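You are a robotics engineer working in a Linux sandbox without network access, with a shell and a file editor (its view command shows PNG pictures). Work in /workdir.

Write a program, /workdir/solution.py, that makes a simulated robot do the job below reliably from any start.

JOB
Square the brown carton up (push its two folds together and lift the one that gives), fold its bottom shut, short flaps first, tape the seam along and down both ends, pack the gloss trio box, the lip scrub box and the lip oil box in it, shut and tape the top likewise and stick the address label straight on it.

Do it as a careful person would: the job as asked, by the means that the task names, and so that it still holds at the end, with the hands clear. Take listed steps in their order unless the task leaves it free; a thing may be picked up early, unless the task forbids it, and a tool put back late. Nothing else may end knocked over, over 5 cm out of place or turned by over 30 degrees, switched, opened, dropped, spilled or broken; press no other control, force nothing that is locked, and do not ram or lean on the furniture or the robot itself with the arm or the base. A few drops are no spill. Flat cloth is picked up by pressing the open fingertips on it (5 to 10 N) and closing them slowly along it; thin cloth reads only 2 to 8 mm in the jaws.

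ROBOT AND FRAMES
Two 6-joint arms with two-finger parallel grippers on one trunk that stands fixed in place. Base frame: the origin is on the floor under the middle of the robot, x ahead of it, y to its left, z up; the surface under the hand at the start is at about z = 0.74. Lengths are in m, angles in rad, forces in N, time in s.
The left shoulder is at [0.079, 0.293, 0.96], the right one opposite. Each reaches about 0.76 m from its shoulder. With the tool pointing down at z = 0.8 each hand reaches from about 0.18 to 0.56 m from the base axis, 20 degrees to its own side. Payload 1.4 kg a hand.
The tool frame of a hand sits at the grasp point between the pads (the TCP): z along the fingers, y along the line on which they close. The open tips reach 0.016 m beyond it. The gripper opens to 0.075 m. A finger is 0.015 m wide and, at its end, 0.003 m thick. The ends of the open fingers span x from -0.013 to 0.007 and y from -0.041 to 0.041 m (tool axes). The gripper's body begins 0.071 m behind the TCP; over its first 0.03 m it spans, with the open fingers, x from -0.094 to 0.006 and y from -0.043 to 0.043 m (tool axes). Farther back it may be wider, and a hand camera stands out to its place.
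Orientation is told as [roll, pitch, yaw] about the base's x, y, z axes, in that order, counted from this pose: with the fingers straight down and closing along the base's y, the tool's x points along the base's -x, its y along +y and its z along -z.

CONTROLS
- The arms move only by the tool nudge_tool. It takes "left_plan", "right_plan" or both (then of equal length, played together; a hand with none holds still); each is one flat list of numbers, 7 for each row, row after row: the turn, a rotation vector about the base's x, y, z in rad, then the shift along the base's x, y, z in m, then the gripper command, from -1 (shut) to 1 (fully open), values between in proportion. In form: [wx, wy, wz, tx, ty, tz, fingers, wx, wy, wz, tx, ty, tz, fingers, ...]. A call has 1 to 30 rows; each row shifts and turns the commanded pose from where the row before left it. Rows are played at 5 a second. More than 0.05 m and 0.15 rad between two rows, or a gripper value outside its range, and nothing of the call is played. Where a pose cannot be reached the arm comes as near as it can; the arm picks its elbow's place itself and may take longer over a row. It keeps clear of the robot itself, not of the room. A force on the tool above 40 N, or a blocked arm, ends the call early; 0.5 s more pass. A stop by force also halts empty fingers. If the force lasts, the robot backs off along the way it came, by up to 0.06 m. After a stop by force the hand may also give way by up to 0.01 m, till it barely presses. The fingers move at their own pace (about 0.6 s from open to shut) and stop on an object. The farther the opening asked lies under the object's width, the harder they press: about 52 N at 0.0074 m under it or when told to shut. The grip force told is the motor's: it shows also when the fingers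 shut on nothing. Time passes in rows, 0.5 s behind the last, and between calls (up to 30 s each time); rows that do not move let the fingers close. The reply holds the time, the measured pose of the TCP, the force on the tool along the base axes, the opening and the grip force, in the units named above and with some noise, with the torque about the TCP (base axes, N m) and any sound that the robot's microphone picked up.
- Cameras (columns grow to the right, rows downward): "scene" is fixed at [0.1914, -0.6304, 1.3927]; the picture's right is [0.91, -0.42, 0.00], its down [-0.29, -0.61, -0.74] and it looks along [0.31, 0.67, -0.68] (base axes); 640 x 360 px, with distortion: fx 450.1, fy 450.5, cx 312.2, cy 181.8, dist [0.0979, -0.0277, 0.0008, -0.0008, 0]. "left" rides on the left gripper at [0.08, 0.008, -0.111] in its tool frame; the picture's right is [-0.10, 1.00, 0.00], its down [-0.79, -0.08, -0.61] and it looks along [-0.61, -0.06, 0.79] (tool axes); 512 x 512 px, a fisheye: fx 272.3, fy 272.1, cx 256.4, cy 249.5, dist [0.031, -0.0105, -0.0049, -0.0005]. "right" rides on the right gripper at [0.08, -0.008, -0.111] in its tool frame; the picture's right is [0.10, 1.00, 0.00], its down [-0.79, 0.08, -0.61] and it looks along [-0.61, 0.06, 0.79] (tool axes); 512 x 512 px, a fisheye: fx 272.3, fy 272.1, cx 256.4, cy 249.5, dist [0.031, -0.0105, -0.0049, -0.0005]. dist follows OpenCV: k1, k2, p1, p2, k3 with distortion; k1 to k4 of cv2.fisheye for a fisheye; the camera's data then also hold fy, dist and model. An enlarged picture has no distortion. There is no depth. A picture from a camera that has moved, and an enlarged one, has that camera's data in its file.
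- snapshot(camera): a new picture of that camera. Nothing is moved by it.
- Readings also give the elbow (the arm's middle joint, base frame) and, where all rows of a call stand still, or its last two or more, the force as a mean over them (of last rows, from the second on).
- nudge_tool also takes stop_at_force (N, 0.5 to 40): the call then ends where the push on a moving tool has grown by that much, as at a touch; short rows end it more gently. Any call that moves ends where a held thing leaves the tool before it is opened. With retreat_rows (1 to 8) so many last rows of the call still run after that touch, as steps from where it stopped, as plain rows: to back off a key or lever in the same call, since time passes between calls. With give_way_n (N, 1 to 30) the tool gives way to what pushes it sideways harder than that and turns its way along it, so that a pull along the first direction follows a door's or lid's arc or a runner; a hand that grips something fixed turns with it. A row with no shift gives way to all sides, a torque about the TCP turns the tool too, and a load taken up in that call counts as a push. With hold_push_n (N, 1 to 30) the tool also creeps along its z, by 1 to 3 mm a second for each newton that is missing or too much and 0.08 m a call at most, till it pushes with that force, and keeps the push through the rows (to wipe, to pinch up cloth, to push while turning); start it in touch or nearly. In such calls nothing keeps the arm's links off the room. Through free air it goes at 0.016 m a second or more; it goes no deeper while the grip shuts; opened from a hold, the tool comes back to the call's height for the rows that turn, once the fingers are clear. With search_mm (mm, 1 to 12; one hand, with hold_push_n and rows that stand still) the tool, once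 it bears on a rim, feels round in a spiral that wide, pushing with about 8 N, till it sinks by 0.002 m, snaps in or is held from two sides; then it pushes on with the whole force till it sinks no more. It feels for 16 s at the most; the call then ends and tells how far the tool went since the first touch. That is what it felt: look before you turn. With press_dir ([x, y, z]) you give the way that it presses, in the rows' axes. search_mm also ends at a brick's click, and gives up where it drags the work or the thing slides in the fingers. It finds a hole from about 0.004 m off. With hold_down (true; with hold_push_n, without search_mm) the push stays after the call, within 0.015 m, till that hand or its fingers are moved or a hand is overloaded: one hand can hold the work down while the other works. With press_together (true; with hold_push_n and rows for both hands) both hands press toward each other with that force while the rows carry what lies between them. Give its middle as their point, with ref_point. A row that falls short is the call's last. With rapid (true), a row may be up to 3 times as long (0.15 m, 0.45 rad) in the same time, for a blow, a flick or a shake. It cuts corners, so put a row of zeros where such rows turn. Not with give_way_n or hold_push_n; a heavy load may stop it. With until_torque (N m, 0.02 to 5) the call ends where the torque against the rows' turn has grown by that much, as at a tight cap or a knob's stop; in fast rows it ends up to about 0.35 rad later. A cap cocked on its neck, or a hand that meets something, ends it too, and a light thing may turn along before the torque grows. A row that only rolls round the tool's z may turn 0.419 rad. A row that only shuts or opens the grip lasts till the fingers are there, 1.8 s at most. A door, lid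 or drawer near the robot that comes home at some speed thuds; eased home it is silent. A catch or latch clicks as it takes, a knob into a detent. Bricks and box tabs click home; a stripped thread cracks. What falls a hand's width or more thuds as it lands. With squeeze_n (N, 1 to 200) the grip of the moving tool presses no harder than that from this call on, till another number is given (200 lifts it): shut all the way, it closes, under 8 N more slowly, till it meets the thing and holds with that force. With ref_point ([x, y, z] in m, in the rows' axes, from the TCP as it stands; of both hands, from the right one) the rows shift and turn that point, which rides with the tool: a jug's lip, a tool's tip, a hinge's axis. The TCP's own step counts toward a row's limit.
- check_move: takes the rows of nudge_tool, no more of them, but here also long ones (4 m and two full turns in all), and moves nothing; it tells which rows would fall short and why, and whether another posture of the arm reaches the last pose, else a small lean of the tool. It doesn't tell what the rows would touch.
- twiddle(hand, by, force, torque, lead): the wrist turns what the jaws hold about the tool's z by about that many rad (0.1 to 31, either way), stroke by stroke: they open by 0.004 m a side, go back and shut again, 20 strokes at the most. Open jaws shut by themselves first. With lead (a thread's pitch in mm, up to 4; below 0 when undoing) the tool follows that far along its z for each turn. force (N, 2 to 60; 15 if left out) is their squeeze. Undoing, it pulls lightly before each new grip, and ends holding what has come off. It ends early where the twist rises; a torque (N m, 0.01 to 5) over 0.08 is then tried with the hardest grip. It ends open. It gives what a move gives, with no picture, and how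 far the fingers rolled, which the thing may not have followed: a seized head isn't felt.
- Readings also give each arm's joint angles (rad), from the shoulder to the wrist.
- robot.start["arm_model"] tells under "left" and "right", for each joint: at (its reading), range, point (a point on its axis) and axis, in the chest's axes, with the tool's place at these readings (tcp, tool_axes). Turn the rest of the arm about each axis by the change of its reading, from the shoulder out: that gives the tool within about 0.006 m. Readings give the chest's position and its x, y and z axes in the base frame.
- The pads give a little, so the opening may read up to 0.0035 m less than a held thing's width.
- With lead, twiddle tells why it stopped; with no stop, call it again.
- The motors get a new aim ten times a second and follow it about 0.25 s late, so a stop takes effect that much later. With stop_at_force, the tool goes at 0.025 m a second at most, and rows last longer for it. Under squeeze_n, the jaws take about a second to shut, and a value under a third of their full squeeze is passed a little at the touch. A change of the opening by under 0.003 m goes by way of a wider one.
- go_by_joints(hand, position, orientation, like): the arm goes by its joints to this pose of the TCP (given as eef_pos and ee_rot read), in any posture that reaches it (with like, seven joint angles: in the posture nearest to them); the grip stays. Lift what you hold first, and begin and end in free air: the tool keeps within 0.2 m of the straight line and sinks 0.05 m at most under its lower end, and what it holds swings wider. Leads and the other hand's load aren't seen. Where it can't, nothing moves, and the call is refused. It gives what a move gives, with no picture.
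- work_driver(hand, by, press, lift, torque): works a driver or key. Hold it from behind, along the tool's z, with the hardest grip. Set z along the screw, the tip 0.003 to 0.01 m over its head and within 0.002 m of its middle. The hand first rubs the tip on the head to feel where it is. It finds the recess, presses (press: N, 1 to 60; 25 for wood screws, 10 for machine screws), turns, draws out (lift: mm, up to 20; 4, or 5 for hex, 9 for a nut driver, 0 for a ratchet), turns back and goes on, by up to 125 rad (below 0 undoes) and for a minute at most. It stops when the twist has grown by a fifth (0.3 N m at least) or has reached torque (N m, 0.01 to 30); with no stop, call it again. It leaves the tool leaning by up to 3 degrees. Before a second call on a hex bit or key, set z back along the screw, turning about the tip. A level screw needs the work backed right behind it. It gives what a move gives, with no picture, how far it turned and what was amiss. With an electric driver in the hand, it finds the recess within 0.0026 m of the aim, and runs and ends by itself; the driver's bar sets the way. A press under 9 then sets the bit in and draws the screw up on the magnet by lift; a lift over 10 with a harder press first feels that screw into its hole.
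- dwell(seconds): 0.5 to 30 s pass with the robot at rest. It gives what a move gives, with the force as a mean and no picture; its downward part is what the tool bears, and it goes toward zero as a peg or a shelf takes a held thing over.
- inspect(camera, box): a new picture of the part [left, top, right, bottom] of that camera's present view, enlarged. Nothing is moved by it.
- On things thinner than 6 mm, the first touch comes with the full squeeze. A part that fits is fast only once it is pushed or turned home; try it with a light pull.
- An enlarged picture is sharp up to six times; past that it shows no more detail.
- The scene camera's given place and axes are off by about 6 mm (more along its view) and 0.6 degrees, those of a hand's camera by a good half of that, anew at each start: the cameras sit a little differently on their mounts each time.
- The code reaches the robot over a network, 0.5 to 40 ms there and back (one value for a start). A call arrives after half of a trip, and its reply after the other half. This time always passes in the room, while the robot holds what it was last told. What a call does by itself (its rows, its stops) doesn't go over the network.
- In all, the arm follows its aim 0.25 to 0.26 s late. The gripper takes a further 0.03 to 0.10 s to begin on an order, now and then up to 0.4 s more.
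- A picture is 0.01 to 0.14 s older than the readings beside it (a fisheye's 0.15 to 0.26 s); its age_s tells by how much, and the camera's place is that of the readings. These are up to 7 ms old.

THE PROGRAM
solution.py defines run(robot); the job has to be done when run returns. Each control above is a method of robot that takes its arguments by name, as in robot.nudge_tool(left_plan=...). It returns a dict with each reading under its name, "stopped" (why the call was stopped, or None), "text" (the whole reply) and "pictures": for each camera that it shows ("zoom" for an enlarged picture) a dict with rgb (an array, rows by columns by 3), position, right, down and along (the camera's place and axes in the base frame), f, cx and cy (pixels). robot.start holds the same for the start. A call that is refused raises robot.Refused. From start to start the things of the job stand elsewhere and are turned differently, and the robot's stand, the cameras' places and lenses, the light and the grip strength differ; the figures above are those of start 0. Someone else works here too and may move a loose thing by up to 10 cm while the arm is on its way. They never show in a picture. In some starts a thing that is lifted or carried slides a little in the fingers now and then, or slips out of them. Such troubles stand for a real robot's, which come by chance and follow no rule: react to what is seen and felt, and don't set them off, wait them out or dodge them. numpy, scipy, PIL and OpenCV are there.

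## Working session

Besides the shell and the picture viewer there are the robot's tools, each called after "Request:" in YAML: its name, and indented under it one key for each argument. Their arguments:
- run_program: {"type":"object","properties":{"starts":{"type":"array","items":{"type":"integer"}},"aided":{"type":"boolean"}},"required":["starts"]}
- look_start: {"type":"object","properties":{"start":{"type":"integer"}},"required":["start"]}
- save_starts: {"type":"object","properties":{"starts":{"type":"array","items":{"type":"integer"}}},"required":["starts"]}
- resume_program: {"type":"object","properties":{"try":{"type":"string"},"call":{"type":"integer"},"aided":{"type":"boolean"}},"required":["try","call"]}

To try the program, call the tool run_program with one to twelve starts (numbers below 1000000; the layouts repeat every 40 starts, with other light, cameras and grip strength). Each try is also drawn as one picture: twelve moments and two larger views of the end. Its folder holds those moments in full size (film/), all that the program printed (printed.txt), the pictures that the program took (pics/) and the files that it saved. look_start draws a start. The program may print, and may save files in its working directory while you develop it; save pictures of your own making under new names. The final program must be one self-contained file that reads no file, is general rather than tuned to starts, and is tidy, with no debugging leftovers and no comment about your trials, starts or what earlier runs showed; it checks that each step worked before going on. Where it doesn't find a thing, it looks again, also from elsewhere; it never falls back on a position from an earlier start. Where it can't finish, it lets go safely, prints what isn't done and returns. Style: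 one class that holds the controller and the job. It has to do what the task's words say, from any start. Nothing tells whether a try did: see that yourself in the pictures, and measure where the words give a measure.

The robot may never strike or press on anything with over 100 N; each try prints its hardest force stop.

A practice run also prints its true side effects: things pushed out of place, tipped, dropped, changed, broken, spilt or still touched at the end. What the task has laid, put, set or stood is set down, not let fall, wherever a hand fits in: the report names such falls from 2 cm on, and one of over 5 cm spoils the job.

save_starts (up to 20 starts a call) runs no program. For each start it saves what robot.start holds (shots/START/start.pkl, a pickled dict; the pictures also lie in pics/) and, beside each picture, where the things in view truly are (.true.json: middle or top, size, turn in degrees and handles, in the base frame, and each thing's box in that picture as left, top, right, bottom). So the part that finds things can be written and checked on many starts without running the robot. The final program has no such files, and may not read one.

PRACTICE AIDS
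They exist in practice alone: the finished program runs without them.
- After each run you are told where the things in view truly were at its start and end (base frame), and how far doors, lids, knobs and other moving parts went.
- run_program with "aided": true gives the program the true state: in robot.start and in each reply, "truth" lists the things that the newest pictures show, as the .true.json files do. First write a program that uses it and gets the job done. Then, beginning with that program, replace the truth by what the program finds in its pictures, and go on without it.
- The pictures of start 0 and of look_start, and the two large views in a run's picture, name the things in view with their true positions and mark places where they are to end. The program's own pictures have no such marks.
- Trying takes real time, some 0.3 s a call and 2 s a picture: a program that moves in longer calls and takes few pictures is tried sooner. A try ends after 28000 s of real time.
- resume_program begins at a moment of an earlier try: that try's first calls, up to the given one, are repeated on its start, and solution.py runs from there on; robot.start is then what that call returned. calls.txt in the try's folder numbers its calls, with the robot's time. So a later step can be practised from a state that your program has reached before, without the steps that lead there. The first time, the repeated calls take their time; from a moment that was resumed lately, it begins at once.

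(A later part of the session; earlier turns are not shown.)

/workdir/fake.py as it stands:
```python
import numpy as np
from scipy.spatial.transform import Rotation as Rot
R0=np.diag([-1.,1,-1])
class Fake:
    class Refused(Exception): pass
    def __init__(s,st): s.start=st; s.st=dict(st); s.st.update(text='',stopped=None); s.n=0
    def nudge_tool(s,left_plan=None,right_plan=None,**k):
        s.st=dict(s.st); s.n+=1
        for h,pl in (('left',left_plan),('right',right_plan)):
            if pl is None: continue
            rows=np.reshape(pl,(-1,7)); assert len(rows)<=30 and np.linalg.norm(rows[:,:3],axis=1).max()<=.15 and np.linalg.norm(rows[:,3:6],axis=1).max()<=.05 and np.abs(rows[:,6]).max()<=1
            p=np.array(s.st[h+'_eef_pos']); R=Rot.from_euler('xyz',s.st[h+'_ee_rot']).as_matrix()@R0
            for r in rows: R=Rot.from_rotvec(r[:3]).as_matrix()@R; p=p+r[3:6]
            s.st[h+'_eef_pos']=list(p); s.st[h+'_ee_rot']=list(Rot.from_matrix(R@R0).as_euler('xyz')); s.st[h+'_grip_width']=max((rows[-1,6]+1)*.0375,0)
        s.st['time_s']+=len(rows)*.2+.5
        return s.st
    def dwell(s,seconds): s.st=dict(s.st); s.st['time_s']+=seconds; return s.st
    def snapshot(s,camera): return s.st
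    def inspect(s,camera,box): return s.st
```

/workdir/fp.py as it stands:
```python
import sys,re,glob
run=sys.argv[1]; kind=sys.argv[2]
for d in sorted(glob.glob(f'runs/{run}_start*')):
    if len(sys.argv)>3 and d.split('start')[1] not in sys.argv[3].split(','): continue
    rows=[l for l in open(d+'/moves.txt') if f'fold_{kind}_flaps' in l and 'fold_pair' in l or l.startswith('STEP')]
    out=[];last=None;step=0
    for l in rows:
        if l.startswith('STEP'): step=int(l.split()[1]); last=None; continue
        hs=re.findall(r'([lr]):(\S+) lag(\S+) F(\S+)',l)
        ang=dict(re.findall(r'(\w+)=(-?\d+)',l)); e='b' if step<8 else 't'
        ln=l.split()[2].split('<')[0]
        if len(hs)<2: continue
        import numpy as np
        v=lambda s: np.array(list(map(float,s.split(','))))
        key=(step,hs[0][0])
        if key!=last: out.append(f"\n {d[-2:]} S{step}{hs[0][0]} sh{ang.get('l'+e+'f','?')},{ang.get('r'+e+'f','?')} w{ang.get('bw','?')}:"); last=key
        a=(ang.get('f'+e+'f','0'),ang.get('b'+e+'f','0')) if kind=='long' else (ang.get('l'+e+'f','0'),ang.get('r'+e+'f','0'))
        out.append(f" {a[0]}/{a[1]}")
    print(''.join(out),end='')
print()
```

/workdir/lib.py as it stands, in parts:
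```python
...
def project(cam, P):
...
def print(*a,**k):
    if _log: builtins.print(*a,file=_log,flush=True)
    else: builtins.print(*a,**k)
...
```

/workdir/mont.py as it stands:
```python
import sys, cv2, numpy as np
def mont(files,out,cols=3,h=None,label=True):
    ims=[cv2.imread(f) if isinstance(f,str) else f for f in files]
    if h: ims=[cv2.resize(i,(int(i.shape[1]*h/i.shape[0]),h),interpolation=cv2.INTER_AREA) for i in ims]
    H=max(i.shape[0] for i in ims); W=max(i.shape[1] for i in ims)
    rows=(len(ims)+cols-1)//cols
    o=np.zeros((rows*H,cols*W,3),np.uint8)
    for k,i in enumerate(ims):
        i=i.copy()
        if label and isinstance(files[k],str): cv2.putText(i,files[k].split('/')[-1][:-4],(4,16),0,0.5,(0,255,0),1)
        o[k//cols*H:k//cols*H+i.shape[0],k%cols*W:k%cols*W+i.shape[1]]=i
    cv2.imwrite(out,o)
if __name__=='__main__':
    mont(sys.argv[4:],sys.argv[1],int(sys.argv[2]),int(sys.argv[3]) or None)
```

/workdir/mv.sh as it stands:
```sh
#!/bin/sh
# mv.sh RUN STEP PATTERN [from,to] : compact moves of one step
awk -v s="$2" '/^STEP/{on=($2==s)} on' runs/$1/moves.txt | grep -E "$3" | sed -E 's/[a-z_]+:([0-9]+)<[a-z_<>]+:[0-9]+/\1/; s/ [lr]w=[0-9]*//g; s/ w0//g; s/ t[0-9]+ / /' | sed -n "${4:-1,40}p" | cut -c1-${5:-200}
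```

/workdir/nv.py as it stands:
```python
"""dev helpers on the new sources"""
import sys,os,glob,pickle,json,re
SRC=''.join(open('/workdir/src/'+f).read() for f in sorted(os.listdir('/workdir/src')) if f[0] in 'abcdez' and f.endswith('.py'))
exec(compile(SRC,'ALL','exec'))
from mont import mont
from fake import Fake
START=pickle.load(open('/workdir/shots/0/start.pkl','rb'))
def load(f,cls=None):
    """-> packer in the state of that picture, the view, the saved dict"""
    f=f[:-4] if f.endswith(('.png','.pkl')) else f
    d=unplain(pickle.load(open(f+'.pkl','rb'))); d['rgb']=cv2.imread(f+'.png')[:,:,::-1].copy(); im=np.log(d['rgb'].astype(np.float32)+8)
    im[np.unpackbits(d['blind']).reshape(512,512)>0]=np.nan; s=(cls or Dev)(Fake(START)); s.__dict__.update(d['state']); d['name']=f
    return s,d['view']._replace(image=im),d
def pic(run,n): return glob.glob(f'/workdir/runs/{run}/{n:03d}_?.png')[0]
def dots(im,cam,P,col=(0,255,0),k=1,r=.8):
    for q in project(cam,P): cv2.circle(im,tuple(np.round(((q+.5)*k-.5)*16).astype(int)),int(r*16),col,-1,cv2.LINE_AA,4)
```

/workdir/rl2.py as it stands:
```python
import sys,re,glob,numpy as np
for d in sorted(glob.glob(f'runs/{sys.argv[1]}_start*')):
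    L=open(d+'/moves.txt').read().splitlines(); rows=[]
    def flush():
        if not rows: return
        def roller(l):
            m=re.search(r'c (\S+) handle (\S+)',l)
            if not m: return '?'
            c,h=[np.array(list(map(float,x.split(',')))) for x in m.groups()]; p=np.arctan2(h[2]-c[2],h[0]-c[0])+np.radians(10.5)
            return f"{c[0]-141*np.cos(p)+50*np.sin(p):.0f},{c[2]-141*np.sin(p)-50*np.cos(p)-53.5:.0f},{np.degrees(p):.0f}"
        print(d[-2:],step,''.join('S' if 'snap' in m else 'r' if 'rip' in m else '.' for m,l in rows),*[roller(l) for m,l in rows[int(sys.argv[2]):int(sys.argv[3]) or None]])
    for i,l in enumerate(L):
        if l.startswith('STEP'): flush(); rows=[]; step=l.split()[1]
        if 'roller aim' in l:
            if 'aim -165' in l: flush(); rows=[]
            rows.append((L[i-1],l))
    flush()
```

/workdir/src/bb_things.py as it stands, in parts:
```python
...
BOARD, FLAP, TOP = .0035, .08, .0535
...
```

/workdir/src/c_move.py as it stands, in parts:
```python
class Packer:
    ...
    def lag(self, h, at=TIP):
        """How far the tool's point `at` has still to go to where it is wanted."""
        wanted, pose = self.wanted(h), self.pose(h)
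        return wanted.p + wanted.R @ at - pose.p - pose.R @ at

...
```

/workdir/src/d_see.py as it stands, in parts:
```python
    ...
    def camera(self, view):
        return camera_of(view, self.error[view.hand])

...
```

```bash
cd /workdir; grep -h variant runs/055_start120/log.txt runs/055_start121/log.txt; python3 rl2.py 055 3 7 | cut -c1-120; grep " seam " runs/055_start*/log.txt | sed 's/runs.055_start//; s/.log.txt://' | grep '#.* seam'; grep -E "^(SHORT|STOP)" runs/055_start*/log.txt | sed 's/runs.055_start//; s/.log.txt:/ /; s/the commanded pose.*//; s/the arm //; s/<logged.*0 / /' | cut -c1-170
```

```text
variant /workdir/runs/055_start120 (0.038, 7)
variant /workdir/runs/055_start121 (0.048, 7)
20 6 ....rr.....r.rrrrrrrrrr...r...S -126,-42,73 -126,-23,72 -128,-18,70 -127,-12,71
20 13 ...r.r.....rrrrrrrrrrr....r..rS -124,-34,73 -126,-21,71 -126,-14,71 -126,-5,71
21 6 .....rr....r.rrrrrrrrr.r..r..rS -127,-56,74 -127,-44,73 -126,-24,71 -125,-11,71
21 13 ...rr.r....rrr.rrrrrrr....r...S -125,-49,73 -125,-31,72 -124,-23,72 -124,-11,71
25 6 ....r.r....r.rr.rrrrrrr...r...S -126,-42,74 -127,-27,72 -124,-24,72 -127,-14,72
25 6 ....rr.....r.rrrrrrrrr.r..r..rS -127,-44,72 -124,-28,72 -126,-20,72 -125,-13,72
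25 6 ....r.r....r.rrrrrrrrr.r...r..rS -124,-40,74 -129,-29,71 -127,-21,72 -124,-12,72
25 13 ...r..r....rr.rrrrrrrrr...r..rS -127,-38,72 -125,-24,72 -125,-20,72 -125,-11,72
32 6 ....rr.....r.rrrrrrr.rr... -126,-41,74 -126,-29,72 -125,-18,72 -125,-7,72
32 6 ....rr.....r..rrrrrrr.r... -127,-38,72 -126,-25,71 -125,-18,71 -127,-8,71
32 6 ....rr.....r.rrrrrrrr.r... -128,-38,72 -127,-24,71 -126,-14,71 -126,-6,71
33 6 .....rrr.....rrrrrrrrr.r..r..rS -128,-49,73 -125,-42,74 -128,-22,71 -125,-10,72
33 13 ...rr.r....rrrrrrrrrrr....r..rS -124,-43,72 -126,-31,72 -124,-21,72 -124,-8,72
35 6 ....r.r....r.rrrrrrrrr.r...rr..S -125,-42,74 -127,-27,72 -125,-22,72 -127,-12,72
35 6 .................rrrrrr....r...S -126,-40,72 -127,-31,72 -127,-20,72 -127,-9,72
35 6 .................rrrrrr....S.. -126,-40,74 -125,-24,72 -127,-23,72 -121,6,72
37 6 ....r.r....r..r...rrrrr...r..rS -126,-50,74 -125,-26,72 -125,-22,72 -125,-15,72
37 13 ...rrr.....r.rrrrrrr.r... -125,-43,74 -128,-21,70 -125,-19,72 -125,-11,72
38 6 .....rr. -129,-47,74 -127,-37,72 -125,-23,71 -125,-13,71
40 6 ...r..rr.....rrrrrrrrr.r...r..rS -127,-36,73 -126,-22,72 -125,-16,72 -127,-9,72
42 6 ....r.r...r...... -127,-51,74 -126,-33,72 -126,-24,71 -125,-11,71
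42 6 ....r.rr......... -125,-43,72 -125,-32,70 -124,-21,70 -124,-14,69
120  #60 seam #####################################################.##..#
120  #94 seam ####################################################..#####
121  #88 seam ###########################################################
121  #124 seam ###########################################################
125  #68 seam ########################################################...
125  #76 seam ####################################################.......
125  #83 seam ####################################################..##.##
125  #123 seam ###########################################################
132  #62 seam ...######################################################..
132  #69 seam ...###############################.####################....
133  #62 seam ###########################################################
133  #100 seam #######################################################..##
135  #71 seam #####################################################.....#
135  #78 seam #####################################################...###
135  #85 seam #####################################################......
137  #58 seam ###########################################################
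137  #96 seam ###########################################################
140  #54 seam ###########################################################
142  #66 seam ......................................#####################
120 SHORT 376 put:1312<tape:1811 m and 0.052 rad)
120 SHORT 656 put:1312<tape:1811 m and 0.052 rad)
121 SHORT 811 put:1312<tape:1811 m and 0.07 rad)
125 STOP put:1311<tape:1811 896.6 stopped in row 12 (right hand): the held thing left the tool; 
125 STOP withdraw:1927<work:1953 1775.3 stopped in row 1 (right hand): the held thing left the tool; 
132 STOP roll_on:1751<roll_on:2097 817.8 stopped in row 7 (left hand): was blocked (hand on something outside); 
132 STOP roll_on:1751<roll_on:2097 982.8 stopped in row 7 (left hand): was blocked (hand on something outside); 
132 STOP roll_on:1751<roll_on:2097 1135.3 stopped in row 7 (left hand): was blocked (hand on something outside); 
135 STOP tape:1806 (right hand): was blocked; 
135 STOP roll:1518<turn_over:1536 1414.3 stopped in row 14 (left hand): the force on the tool passed its limit at 40 N (the readings are from after the stop); 
137 STOP roll_on:1751<roll_on:2097 1368.0 stopped in row 7 (left hand): was blocked (hand on something outside); 
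138 STOP pick:1279<shift_gun:1685 812.2 stopped in row 11 (right hand): the held thing left the tool; 
138 STOP tape:1806 (right hand): was blocked; 
138 STOP roll_on:1751<roll_on:2097 990.0 stopped in row 5 (right hand): was blocked; 
138 STOP withdraw:1927<work:1953 996.4 stopped in row 6 (right hand): was blocked; 
142 SHORT 297 roll_on:2097<lay_tape:1771<tape:1810 right row 1 (row 1: would meet the other arm; short by 0.014 m and 0.035 rad)
142 SHORT 298 roll_on:2097<lay_tape:1771<tape:1810 right row 1 (row 1: would meet the other arm; short by 0.039 m and 0.122 rad)
142 SHORT 299 roll_on:2097<lay_tape:1771<tape:1810 right row 1 (row 1: would meet the other arm; short by 0.04 m and 0.122 rad)
142 SHORT 300 roll_on:2097<lay_tape:1771<tape:1810 right row 1 (row 1: would meet the other arm; short by 0.043 m and 0.122 rad)
142 SHORT 301 roll_on:2097<lay_tape:1771<tape:1810 right row 1 (row 1: would meet the other arm; short by 0.042 m and 0.122 rad)
142 SHORT 302 roll_on:2097<lay_tape:1771<tape:1810 right row 1 (row 1: would meet the other arm; short by 0.041 m and 0.122 rad)
142 SHORT 303 lay_tape:1772<tape:1810<logged:2117 left row 1 (row 1: would meet the other arm; short by 0.032 m and 0.105 rad)
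142 SHORT 304 lay_tape:1772<tape:1810<logged:2117 left row 1 (row 1: would meet the other arm; short by 0.032 m and 0.14 rad)
142 SHORT 305 lay_tape:1772<tape:1810<logged:2117 left row 1 (row 1: would meet the other arm; short by 0.035 m and 0.14 rad)
142 SHORT 306 lay_tape:1772<tape:1810<logged:2117 left row 1 (row 1: would meet the other arm; short by 0.018 m and 0.07 rad)
142 SHORT 307 lay_tape:1772<tape:1810<logged:2117 left row 1 (row 1: would meet the other arm; short by 0.015 m and 0.07 rad)
142 STOP arrive:933<hold_beside_seam:1741 636.0 stopped in row 7 (left hand): the force on the tool passed its limit at 40 N (the readings are from after the stop); 
142 STOP set_down:1308<put:1312 661.1 stopped in row 1 (right hand): the force on the tool passed its limit at 40 N (the readings are from after the stop); 
```

```bash
cd /workdir; cat > tw.py <<'E'
from nv import *
# tw.py RUN:N ... : rectified unfolded seam (both pictures N-1 and N)
out=[]
for a in sys.argv[1:]:
    run,ns=a.split(':')
    for n in map(int,ns.split(',')):
        row=[]
        for k,m in ((-1,n-1),(1,n)):
            s,v,d=load(pic(run,m)); c,R,_,_=s.carton; cam=s.camera(v)
            along,across=np.meshgrid(np.arange(0,.185,.0007)*k,np.arange(.045,-.045,-.0007))
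            if k<0: along=along[:,::-1]
            P=c+np.stack([np.clip(along,-.1135,.1135),across,TOP-np.maximum(np.abs(along)-.1135,0)],-1)@R.T
            px=project(cam,P).astype(np.float32); row.append(cv2.remap(d['rgb'][:,:,::-1].copy(),px[...,0],px[...,1],cv2.INTER_CUBIC))
        im=np.hstack(row); im=np.clip(im*(150/np.median(im[...,2])),0,255).astype(np.uint8); cv2.putText(im,f'{run[9:]}:{n}',(2,12),0,.45,(255,255,255),1); out.append(im)
while len(out)%2: out.append(out[0]*0)
cv2.imwrite('v/m.png',np.vstack([np.hstack(out[i:i+2]) for i in range(0,len(out),2)]))
E
python3 tw.py 055_start120:60,94 055_start121:88,124 055_start125:68,76,83,123 055_start133:62,100 055_start135:71,85 055_start137:58 055_start140:54
```

```text
(no output)
```

View /workdir/v/m.png

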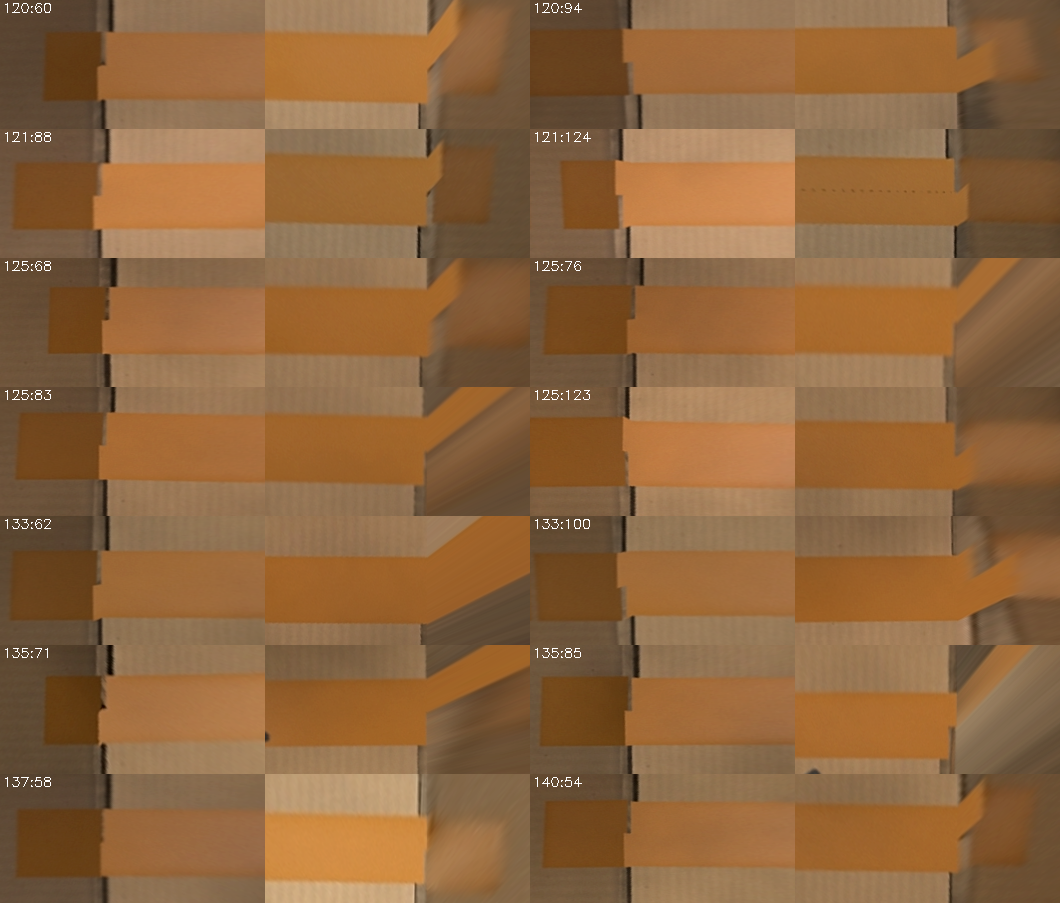

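```bash
cd /workdir; python3 fp.py 055 long 120,121,132,133,135,137,138 | cut -c1-150; grep -h "fold_long_flaps" runs/055_start*/log.txt | grep "carton true" | sed -E 's/.*skew (\S+) flaps (\S+).*err (.*) fold.*/\1 \2 | \3/' | tr '\n' ';'
```

```text
 20 S5r sh96,94 w92: 0/0 9/0 21/0 42/0 71/0 89/0 51/0 51/0
 20 S5l sh96,94 w92: 51/0 51/8 51/11 51/11 51/0 51/0 51/0 51/0 51/0 51/0 50/0
 20 S5r sh96,94 w92: 50/0 50/0 53/0 68/0 86/0 87/0 51/0 51/0
 20 S5l sh96,94 w92: 51/0 51/12 51/26 51/48 51/68 51/86 51/50
 20 S12r sh93,92 w92: 0/0 13/0 35/0 59/0 86/0 86/0 50/0 50/0
 20 S12l sh93,92 w92: 50/0 50/11 50/17 50/38 50/55 50/79 50/45
 21 S5r sh97,95 w92: 0/0 11/0 31/0 53/0 81/0 89/0 51/0 51/0
 21 S5l sh97,95 w92: 51/0 51/10 51/13 51/24 51/49 51/71 51/77 51/44
 21 S12r sh94,92 w92: 0/0 8/0 31/0 58/0 85/0 90/0 52/0 52/0
 21 S12l sh94,92 w92: 52/0 52/11 52/17 52/36 51/57 51/70 51/40
 32 S5r sh97,93 w92: 0/0 14/0 39/0 65/0 90/0 90/0 52/0 52/0
 32 S5l sh97,93 w92: 52/0 52/10 52/11 52/11 52/11 52/12 52/0 52/0 52/0
 32 S5r sh96,92 w92: 52/0 52/0 57/0 71/0 90/0 90/0 53/0 53/0
 32 S5l sh96,92 w90: 53/0 53/9 53/7 53/7 53/7 53/6 53/0 53/0 53/0
 32 S5r sh96,92 w92: 53/0 53/0 54/0 72/0 87/0 89/0 53/0 53/0
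 32 S5l sh96,92 w92: 53/0 53/12 53/33 53/59 53/85 53/89 53/51
 33 S5r sh94,96 w92: 0/0 13/0 35/0 57/0 82/0 90/0 51/0 51/0
 33 S5l sh94,96 w92: 51/0 51/10 51/13 51/11 51/12 51/12 51/12 51/12 51/0 51/0 51/0
 33 S5r sh93,95 w92: 51/0 51/0 54/0 70/0 85/0 88/0 51/0 51/0
 33 S5l sh93,95 w92: 51/0 51/12 51/26 51/50 51/74 51/81 51/47
 33 S12r sh93,90 w92: 0/0 14/0 34/0 58/0 84/0 87/0 50/0 50/0
 33 S12l sh93,90 w92: 50/0 50/14 50/27 50/49 50/77 50/80 50/46
 35 S5r sh94,93 w92: 0/0 13/0 35/0 59/0 84/0 88/0 51/0 51/0
 35 S5l sh94,93 w92: 51/0 51/8 51/9 51/9 50/3 50/0 50/0 50/0 50/0 50/0
 35 S5r sh94,93 w92: 50/0 50/0 54/0 68/0 87/0 87/0 51/0 51/0
 35 S5l sh94,93 w92: 51/0 51/10 51/12 51/12 51/14 51/14 51/14 51/0 51/0 50/0
 35 S5r sh94,92 w92: 50/0 50/0 52/0 67/0 85/0 87/0 51/0 51/0
 35 S5l sh94,92 w91: 51/0 51/14 51/34 51/58 51/90 51/90 51/52
 37 S5r sh95,94 w92: 0/0 13/0 37/0 61/0 88/0 90/0 52/0 52/0
 37 S5l sh95,94 w92: 52/0 52/13 52/18 52/26 52/49 52/65 52/90 52/52
 37 S12r sh93,92 w91: 0/0 13/0 37/0 61/0 88/0 90/0 52/0 52/0
 37 S12l sh93,92 w91: 52/0 52/13 52/30 52/53 52/77 52/88 52/50
 38 S5r sh96,94 w92: 0/0 12/0 35/0 58/0 82/0 90/0 51/0 51/0
 38 S5l sh96,92 w92: 51/0 51/9 51/10 51/10 51/9 51/0 51/0 51/0 51/0 51/0 51/0
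 38 S5r sh96,92 w92: 51/0 51/0 57/0 71/0 86/0 88/0 52/0 52/0
 38 S5l sh96,92 w92: 52/0 52/13 52/17 52/19 52/43 52/59 51/90 51/90 51/52
2 94,96,1,50/0,1,0,1 | 3,-2,-1 0,0,0 -1 -3,0,47,1;2 94,96,50,51/0,1,2,2 | 6,0,-1 0,0,0 -0 -1,2,0,0;-2 93,92,45,50/90,90,90,90 | 2,3,4 0,0,0 -1 -3,1,0,1;2 94,97,44,51/0,0,1,2 | 2,-3,-1 0,0,-1 -1 -3,2,0,0;-2 94,92,40,51/90,90,90,90 | 1,-1,2 0,0,0 -1 -1,1,0,0;2 92,95,49,52/0,0,2,1 | 4,0,-1 0,0,0 -1 -1,1,-3,0;-2 94,92,49,52/90,90,90,90 | 2,0,1 0,0,1 -0 -2,2,0,2;2 92,96,0,52/0,1,1,1 | 3,-2,-1 0,0,0 -1 -1,2,49,1;2 92,96,1,53/0,1,1,1 | 4,-3,-1 0,0,0 -1 -1,1,68,0;2 92,96,51,53/0,1,2,1 | 6,-2,-1 0,0,0 -1 0,1,0,0;2 95,93,1,51/0,0,1,2 | 3,0,-1 0,0,0 -2 -1,2,46,0;2 95,93,47,51/0,0,0,3 | 5,-3,-1 0,0,0 -1 2,3,0,0;-2 93,90,46,50/90,90,90,90 | 2,-2,3 0,0,0 -1 1,1,0,0;2 93,94,1,50/0,1,1,2 | 5,-1,-1 0,0,0 -1 0,3,51,1;2 92,94,1,50/0,1,2,6 | 4,-5,-1 0,0,-1 -1 0,2,45,0;2 92,94,52,51/0,1,0,7 | 6,-3,0 0,0,0 -1 -1,1,0,0;-0 94,95,52,52/0,0,0,0 | 2,-1,-1 0,0,0 -1 -1,1,0,0;-1 93,92,50,52/90,90,90,90 | 3,-2,2 0,0,0 -0 1,3,1,0;2 92,96,2,51/0,1,0,4 | -1,3,-1 0,0,1 1 -1,3,42,-2;2 92,96,52,51/0,1,2,4 | 4,1,0 0,0,0 -0 1,3,0,0;2 93,93,50,50/0,0,2,0 | 5,2,-1 0,0,0 -0 0,3,0,0;2 93,94,46,51/0,0,1,2 | 6,-2,-1 0,0,0 -0 0,3,0,0;
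```

```bash
cd /workdir; ./mv.sh 055_start132 5 "fold_pair" 1,26 | sed -E 's/ ([lr]bf|[lrfb]tf|[blr]w)=[-0-9]+//g; s/ [lr]:[-0-9,]+//g' | cut -c1-140
```

```text
219 1607 lag1,0,0 F0,2,2 q-18,-2,113,56,50,19
220 1608 lag0,0,0 F0,1,2 q-30,48,63,39,128,-18
221 1613 lag2,0,2 F-3,0,-1 q-13,-1,113,52,51,25 lag-1,0,-3 F8,-3,0 q-33,48,63,37,127,-21
222 1618 lag1,-2,4 F-7,-5,3 q-10,0,113,49,52,28 lag4,5,-1 F12,1,0 q-33,48,64,36,128,-21 fbf=14
223 1618 lag4,2,5 F-2,-4,8 q-6,2,114,44,54,33 lag4,3,0 F-1,5,-2 q-33,48,64,36,128,-21 fbf=39
224 1618 lag6,4,8 F0,-4,6 q-3,4,115,39,56,36 lag1,2,-7 F-4,4,-1 q-33,48,63,37,128,-21 fbf=65
225 1618 lag5,4,6 F-3,-3,8 q-2,6,118,33,56,38 lag0,-2,2 F0,1,3 q-33,48,65,36,128,-21 fbf=90
226 1618 lag4,2,3 F-3,-4,8 q-2,7,118,32,56,38 lag-3,-1,3 F-7,6,-1 q-33,49,64,36,127,-21 fbf=90
228 1627 lag-1,0,-1 F4,-1,1 q-18,-2,113,55,50,19 lag0,-2,1 F-9,4,-2 q-30,49,63,39,129,-18 fbf=52
229 1633 lag1,1,1 F0,0,3 q-18,4,127,37,50,18 lag-1,-2,0 F-9,3,-4 q-30,50,42,58,129,-18 fbf=52
230 1613 lag-2,-2,3 F9,-4,2 q-33,49,44,56,127,-20 lag1,0,1 F-4,1,0 q-14,5,126,33,51,24 fbf=52
231 1618 lag5,-5,19 F6,5,3 q-35,49,47,55,125,-22 lag-1,-3,0 F-7,-6,-2 q-13,5,126,32,50,25 bbf=10 fbf=52
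232 1618 lag-14,-21,16 F9,6,5 q-36,48,49,51,121,-24 lag-1,0,1 F-6,-3,0 q-13,5,126,32,51,25 bbf=11 fbf=52
233 1618 lag-24,-23,14 F11,5,6 q-36,48,50,48,120,-26 lag-1,4,1 F-4,-6,-1 q-14,5,126,33,52,24 bbf=11 fbf=52
234 1618 lag-25,-22,12 F12,6,6 q-37,48,53,44,120,-26 lag3,8,4 F-3,-10,0 q-14,4,126,34,53,24 bbf=11 fbf=52
235 1618 lag-26,-23,6 F13,12,7 q-38,47,55,43,120,-27 lag5,12,5 F-5,-12,5 q-15,4,126,35,54,23 bbf=12 fbf=52
236 1618 lag-15,-13,10 F10,11,6 q-39,48,58,40,119,-28 lag19,21,21 F-6,-12,6 q-15,5,127,36,59,23 fbf=52
237 1618 lag-16,-14,16 F8,12,8 q-39,49,59,38,120,-28 lag21,24,22 F-6,-10,4 q-15,5,127,37,59,22 fbf=52
239 1627 lag-1,0,1 F9,-5,3 q-30,50,42,59,129,-18 lag4,-1,3 F2,0,-2 q-18,4,127,37,50,19 fbf=52
256 1607 lag1,-1,0 F-4,1,-2 q-19,-3,114,56,50,18 fbf=52
257 1608 lag2,0,1 F-7,4,-1 q-31,50,61,40,129,-18 fbf=52
258 1613 lag1,-1,-1 F-5,1,-1 q-14,-2,114,53,51,25 lag0,-2,2 F7,-3,0 q-33,49,63,37,128,-20 fbf=52
259 1618 lag-8,-6,1 F-2,1,2 q-10,0,114,47,51,29 lag29,23,-5 F7,-3,1 q-36,49,63,36,131,-22 fbf=52
260 1618 lag5,-1,4 F0,-2,3 q-7,1,115,44,53,33 lag19,15,-15 F-1,0,-1 q-35,49,62,38,132,-22 fbf=57
261 1618 lag4,1,4 F0,-1,2 q-4,3,117,38,55,37 lag10,10,-6 F0,0,1 q-35,49,62,38,129,-21 fbf=71
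262 1618 lag4,2,4 F-2,-2,6 q-3,5,120,32,56,38 lag7,3,2 F-2,0,2 q-34,49,64,36,129,-21 fbf=90
```

```bash
cd /workdir; cat > fq.py <<'E'
import sys,re,glob,numpy as np
run=sys.argv[1]; kind=sys.argv[2]; hand=sys.argv[3]
for d in sorted(glob.glob(f'runs/{run}_start*')):
    out=[];last=None;step=0
    for l in open(d+'/moves.txt'):
        if l.startswith('STEP'): step=int(l.split()[1]); last=None; continue
        if not (f'fold_{kind}_flaps' in l and 'fold_pair' in l): continue
        hs=re.findall(r'([lr]):(\S+) lag(\S+) F(\S+)',l); ang=dict(re.findall(r'(\w+)=(-?\d+)',l)); e='b' if step<8 else 't'
        if len(hs)<2: continue
        key=(step,hs[0][0]); v=lambda s: np.array(list(map(float,s.split(','))))
        if key!=last and key[1]==hand: out.append(f"\n {d[-3:]} S{step}:"); k=0
        last=key
        if key[1]!=hand: continue
        k+=1
        if k>6: continue
        i=np.array([-.53,-.85,0]) if kind=='long' else np.array([0,-1.,0]); i=i if hand=='l' else -i
        a=ang.get(({'l':'b','r':'f'} if kind=='long' else {'l':'l','r':'r'})[hand]+e+'f','0') if kind=='long' else ang.get('l'+e+'f','0')+'/'+ang.get('r'+e+'f','0')
        out.append(f" {a}({v(hs[0][2])@i:.0f},{v(hs[0][2])[2]:.0f}|{v(hs[1][2])@i:.0f})")
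    print(''.join(out),end='')
print()
E
python3 fq.py 055 long l;  python3 fq.py 053 long l
```

```text
 120 S5: 0(4,-3|0) 8(3,21|4) 11(24,14|2) 11(27,8|-4) 0(20,8|-14) 0(16,1|-22)
 120 S5: 0(3,-3|-1) 12(-2,11|4) 26(11,6|4) 48(11,5|2) 68(8,3|-2) 86(3,1|-6)
 120 S12: 0(1,0|-1) 11(-3,18|4) 17(18,10|3) 38(14,7|1) 55(12,3|-3) 79(1,0|-3)
 121 S5: 0(1,2|-0) 10(-3,17|5) 13(18,9|2) 24(22,7|1) 49(14,6|-1) 71(3,-1|-4)
 121 S12: 0(-0,4|-2) 11(-3,19|5) 17(17,11|4) 36(16,7|2) 57(11,4|-2) 70(3,-4|-7)
 125 S5: 0(1,2|0) 12(0,15|4) 14(22,9|2) 38(15,10|2) 62(17,8|-0) 88(-16,3|-1)
 125 S12: 0(-0,4|-3) 10(1,26|2) 12(24,18|1) 14(26,11|-7) 21(26,7|-8) 51(15,7|-10)
 132 S5: 0(3,3|-1) 10(2,19|3) 11(25,16|1) 11(32,14|-3) 11(32,12|-8) 12(33,6|-13)
 132 S5: 0(1,2|-2) 9(1,17|2) 7(25,19|0) 7(33,18|-4) 7(30,6|-11) 6(31,8|-14)
 132 S5: 0(0,1|-0) 12(-3,11|2) 33(8,9|1) 59(9,10|0) 85(7,6|-2) 89(-14,2|-2)
 133 S5: 0(1,2|-1) 10(1,19|2) 13(23,14|1) 11(30,13|-4) 12(30,4|-8) 12(19,-1|-18)
 133 S5: 0(-1,1|-3) 12(-3,15|1) 26(11,10|0) 50(10,10|0) 74(5,5|-4) 81(3,1|-5)
 133 S12: 0(1,2|-1) 14(-6,12|3) 27(7,8|1) 49(7,7|1) 77(3,9|-1) 80(1,2|-1)
 135 S5: 0(3,3|0) 8(5,31|4) 9(25,17|1) 9(31,9|-3) 3(25,8|-12) 0(24,6|-18)
 135 S5: 0(1,1|-1) 10(1,21|3) 12(25,20|1) 12(32,10|-3) 14(25,3|-11) 14(23,3|-17)
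 135 S5: 0(1,0|0) 14(-4,2|3) 34(2,2|3) 58(3,6|1) 90(4,13|1) 90(4,6|0)
 137 S5: 0(4,2|-1) 13(-1,15|3) 18(22,13|3) 26(27,8|1) 49(15,3|-2) 65(16,2|-3)
 137 S12: 0(1,2|-1) 13(-2,15|1) 30(10,11|0) 53(12,11|-1) 77(8,8|-2) 88(-2,7|-4)
 138 S5: 0(2,1|-1) 9(6,24|2) 10(25,21|-1) 10(25,12|-8) 9(30,11|-9) 0(23,9|-19)
 138 S5: 0(-1,-2|-2) 13(-1,14|2) 17(23,15|1) 19(29,8|-3) 43(16,5|-6) 59(16,3|-6)
 140 S5: 0(0,2|-1) 10(2,21|3) 13(25,17|3) 14(30,8|-3) 27(26,7|-5) 56(20,8|-6)
 142 S5: 0(2,1|-2) 10(1,17|3) 17(23,13|2) 39(18,11|1) 60(13,4|-4) 78(-4,-4|-7)

 t80 S5: 0(4,2|-0) 11(0,11|4) 14(22,13|4) 14(32,14|3) 14(28,4|-5) 14(28,3|-12)
 t80 S5: 0(2,3|6) 0(-25,24|19) 4(13,10|19) 4(18,4|13) 4(17,-2|12) 0(-39,-24|14)
 t80 S5: 0(2,1|11) 0(-23,21|24) 5(12,7|16) 5(20,-1|14) 0(4,0|14) 0(-29,-23|16)
 t81 S5: 0(1,4|2) 10(0,20|6) 14(21,13|5) 12(27,14|-2) 11(34,6|-5) 0(18,0|-21)
 t81 S5: 0(-1,2|-0) 13(-5,11|6) 32(7,7|4) 55(7,8|4) 82(4,7|2) 88(1,5|1)
 t81 S12: 0(3,1|0) 14(-4,11|7) 29(8,7|7) 50(6,8|5) 76(6,9|5) 79(2,3|2)
 t82 S5: 0(1,-2|-0) 10(2,12|4) 15(19,7|4) 37(13,9|4) 61(15,10|4) 83(2,2|0)
 t84 S5: -5(3,1|-1) 15(-3,13|2) 18(22,12|0) 19(26,6|-4) 24(27,4|-7) 40(23,0|-10)
 t84 S12: 0(4,3|2) 14(1,14|6) 29(12,13|5) 53(13,14|5) 70(11,3|-1) 78(4,-2|-5)
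 t85 S5: 0(1,4|1) 10(2,20|4) 12(23,20|1) 12(27,11|-6) 5(27,7|-13) 5(30,4|-18)
 t87 S5: 0(2,-2|-0) 14(-2,7|4) 28(10,4|3) 56(6,10|2) 80(13,7|2) 89(2,0|-2)
 t87 S12: 0(2,0|1) 17(-4,7|6) 35(5,6|6) 52(9,5|4) 74(8,7|3) 84(7,4|3)
 t88 S5: 0(2,1|1) 13(-1,10|4) 28(12,12|3) 52(12,13|2) 75(9,7|-2) 80(3,0|-3)
 t88 S12: 0(1,2|2) 14(-5,11|4) 29(7,7|4) 56(2,14|3) 80(4,9|3) 46(-12,-14|2)
 t90 S5: 0(4,-4|-1) 14(-1,6|4) 27(12,9|3) 43(15,7|2) 68(12,9|-1) 88(1,2|-3)
 t91 S5: 0(3,-2|-1) 10(1,11|4) 14(21,11|2) 31(18,11|1) 48(18,7|-3) 79(1,4|-5)
 t91 S12: 0(3,1|2) 14(1,13|7) 34(8,11|6) 54(11,10|4) 79(9,8|2) 87(2,2|1)
 t94 S5: 0(3,6|-2) 5(0,19|2) 8(24,17|1) 8(29,12|-3) 0(23,3|-14) 0(23,0|-20)
 t94 S5: 0(-2,0|0) 12(-2,13|3) 28(11,9|2) 50(12,9|1) 73(11,3|-1) 85(1,-1|-5)
```

```bash
cd /workdir; wc -l src/*.py; cat b.sh
```

```text
   225 src/a_base.py
   241 src/ba_vision.py
   191 src/bb_things.py
   278 src/c_move.py
   305 src/d_see.py
   721 src/e_job.py
   171 src/z_dev.py
  2132 total
#!/bin/sh
# ./b.sh final | ./b.sh LAST [RUN STEP]
cd /workdir
cat src/a_base.py src/ba_vision.py src/bb_things.py src/c_move.py src/d_see.py src/e_job.py > solution.py
[ "$1" = final ] && exit
cat src/z_dev.py >> solution.py
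echo "LAST = ${1:-99}" >> solution.py
if [ -n "$2" ]; then echo "RESUME = ('$2', $3)" >> solution.py; grep "^STEP $3 " runs/$2/log.txt; else echo "RESUME = None" >> solution.py; fi
python3 -m py_compile solution.py
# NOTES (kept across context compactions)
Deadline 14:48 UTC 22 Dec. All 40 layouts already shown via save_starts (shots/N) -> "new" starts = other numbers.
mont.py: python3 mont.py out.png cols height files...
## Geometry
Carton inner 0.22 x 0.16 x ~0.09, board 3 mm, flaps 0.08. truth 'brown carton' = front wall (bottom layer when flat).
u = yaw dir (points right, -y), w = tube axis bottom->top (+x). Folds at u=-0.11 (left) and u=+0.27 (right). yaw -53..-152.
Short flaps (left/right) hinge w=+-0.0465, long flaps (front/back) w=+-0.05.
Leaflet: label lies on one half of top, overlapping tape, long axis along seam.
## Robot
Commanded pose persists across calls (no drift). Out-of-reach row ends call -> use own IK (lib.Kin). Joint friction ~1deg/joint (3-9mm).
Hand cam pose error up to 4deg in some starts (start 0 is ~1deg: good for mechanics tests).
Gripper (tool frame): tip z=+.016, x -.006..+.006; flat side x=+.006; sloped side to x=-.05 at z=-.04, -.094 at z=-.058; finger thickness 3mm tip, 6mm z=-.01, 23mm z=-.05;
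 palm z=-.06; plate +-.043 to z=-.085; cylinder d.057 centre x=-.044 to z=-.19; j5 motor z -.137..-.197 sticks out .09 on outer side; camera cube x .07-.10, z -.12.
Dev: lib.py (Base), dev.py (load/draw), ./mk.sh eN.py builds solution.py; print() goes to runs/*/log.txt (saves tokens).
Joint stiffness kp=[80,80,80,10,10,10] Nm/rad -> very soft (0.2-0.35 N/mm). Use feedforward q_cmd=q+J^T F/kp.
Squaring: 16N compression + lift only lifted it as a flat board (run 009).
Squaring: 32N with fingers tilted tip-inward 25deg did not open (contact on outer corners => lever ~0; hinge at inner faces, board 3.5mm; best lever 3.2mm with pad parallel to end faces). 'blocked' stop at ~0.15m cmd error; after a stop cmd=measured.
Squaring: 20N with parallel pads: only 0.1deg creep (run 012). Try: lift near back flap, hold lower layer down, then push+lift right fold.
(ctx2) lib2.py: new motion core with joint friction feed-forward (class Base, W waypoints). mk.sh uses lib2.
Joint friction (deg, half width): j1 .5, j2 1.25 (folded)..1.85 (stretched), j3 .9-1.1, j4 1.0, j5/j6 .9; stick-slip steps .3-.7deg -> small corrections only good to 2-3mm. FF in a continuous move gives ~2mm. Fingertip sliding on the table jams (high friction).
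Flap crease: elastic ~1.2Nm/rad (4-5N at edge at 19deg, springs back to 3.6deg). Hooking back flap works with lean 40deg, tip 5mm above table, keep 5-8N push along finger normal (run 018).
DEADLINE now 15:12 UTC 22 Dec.
SQUARING WORKS (run 019, e7.py): closed fingers, closing dir along u; left leaning out 25deg (undercut), right leaning in 8deg (overhang); 15N, lift right fold 60mm, then 25N -> opens to 25deg (limited by fold height).
Walls spring back ~62deg (92->30, 117->52): must over-fold to ~152. Opens at 15-20N. Base.save()/states.pkl restores my controller state on resume_program; s.mem for own data.
```

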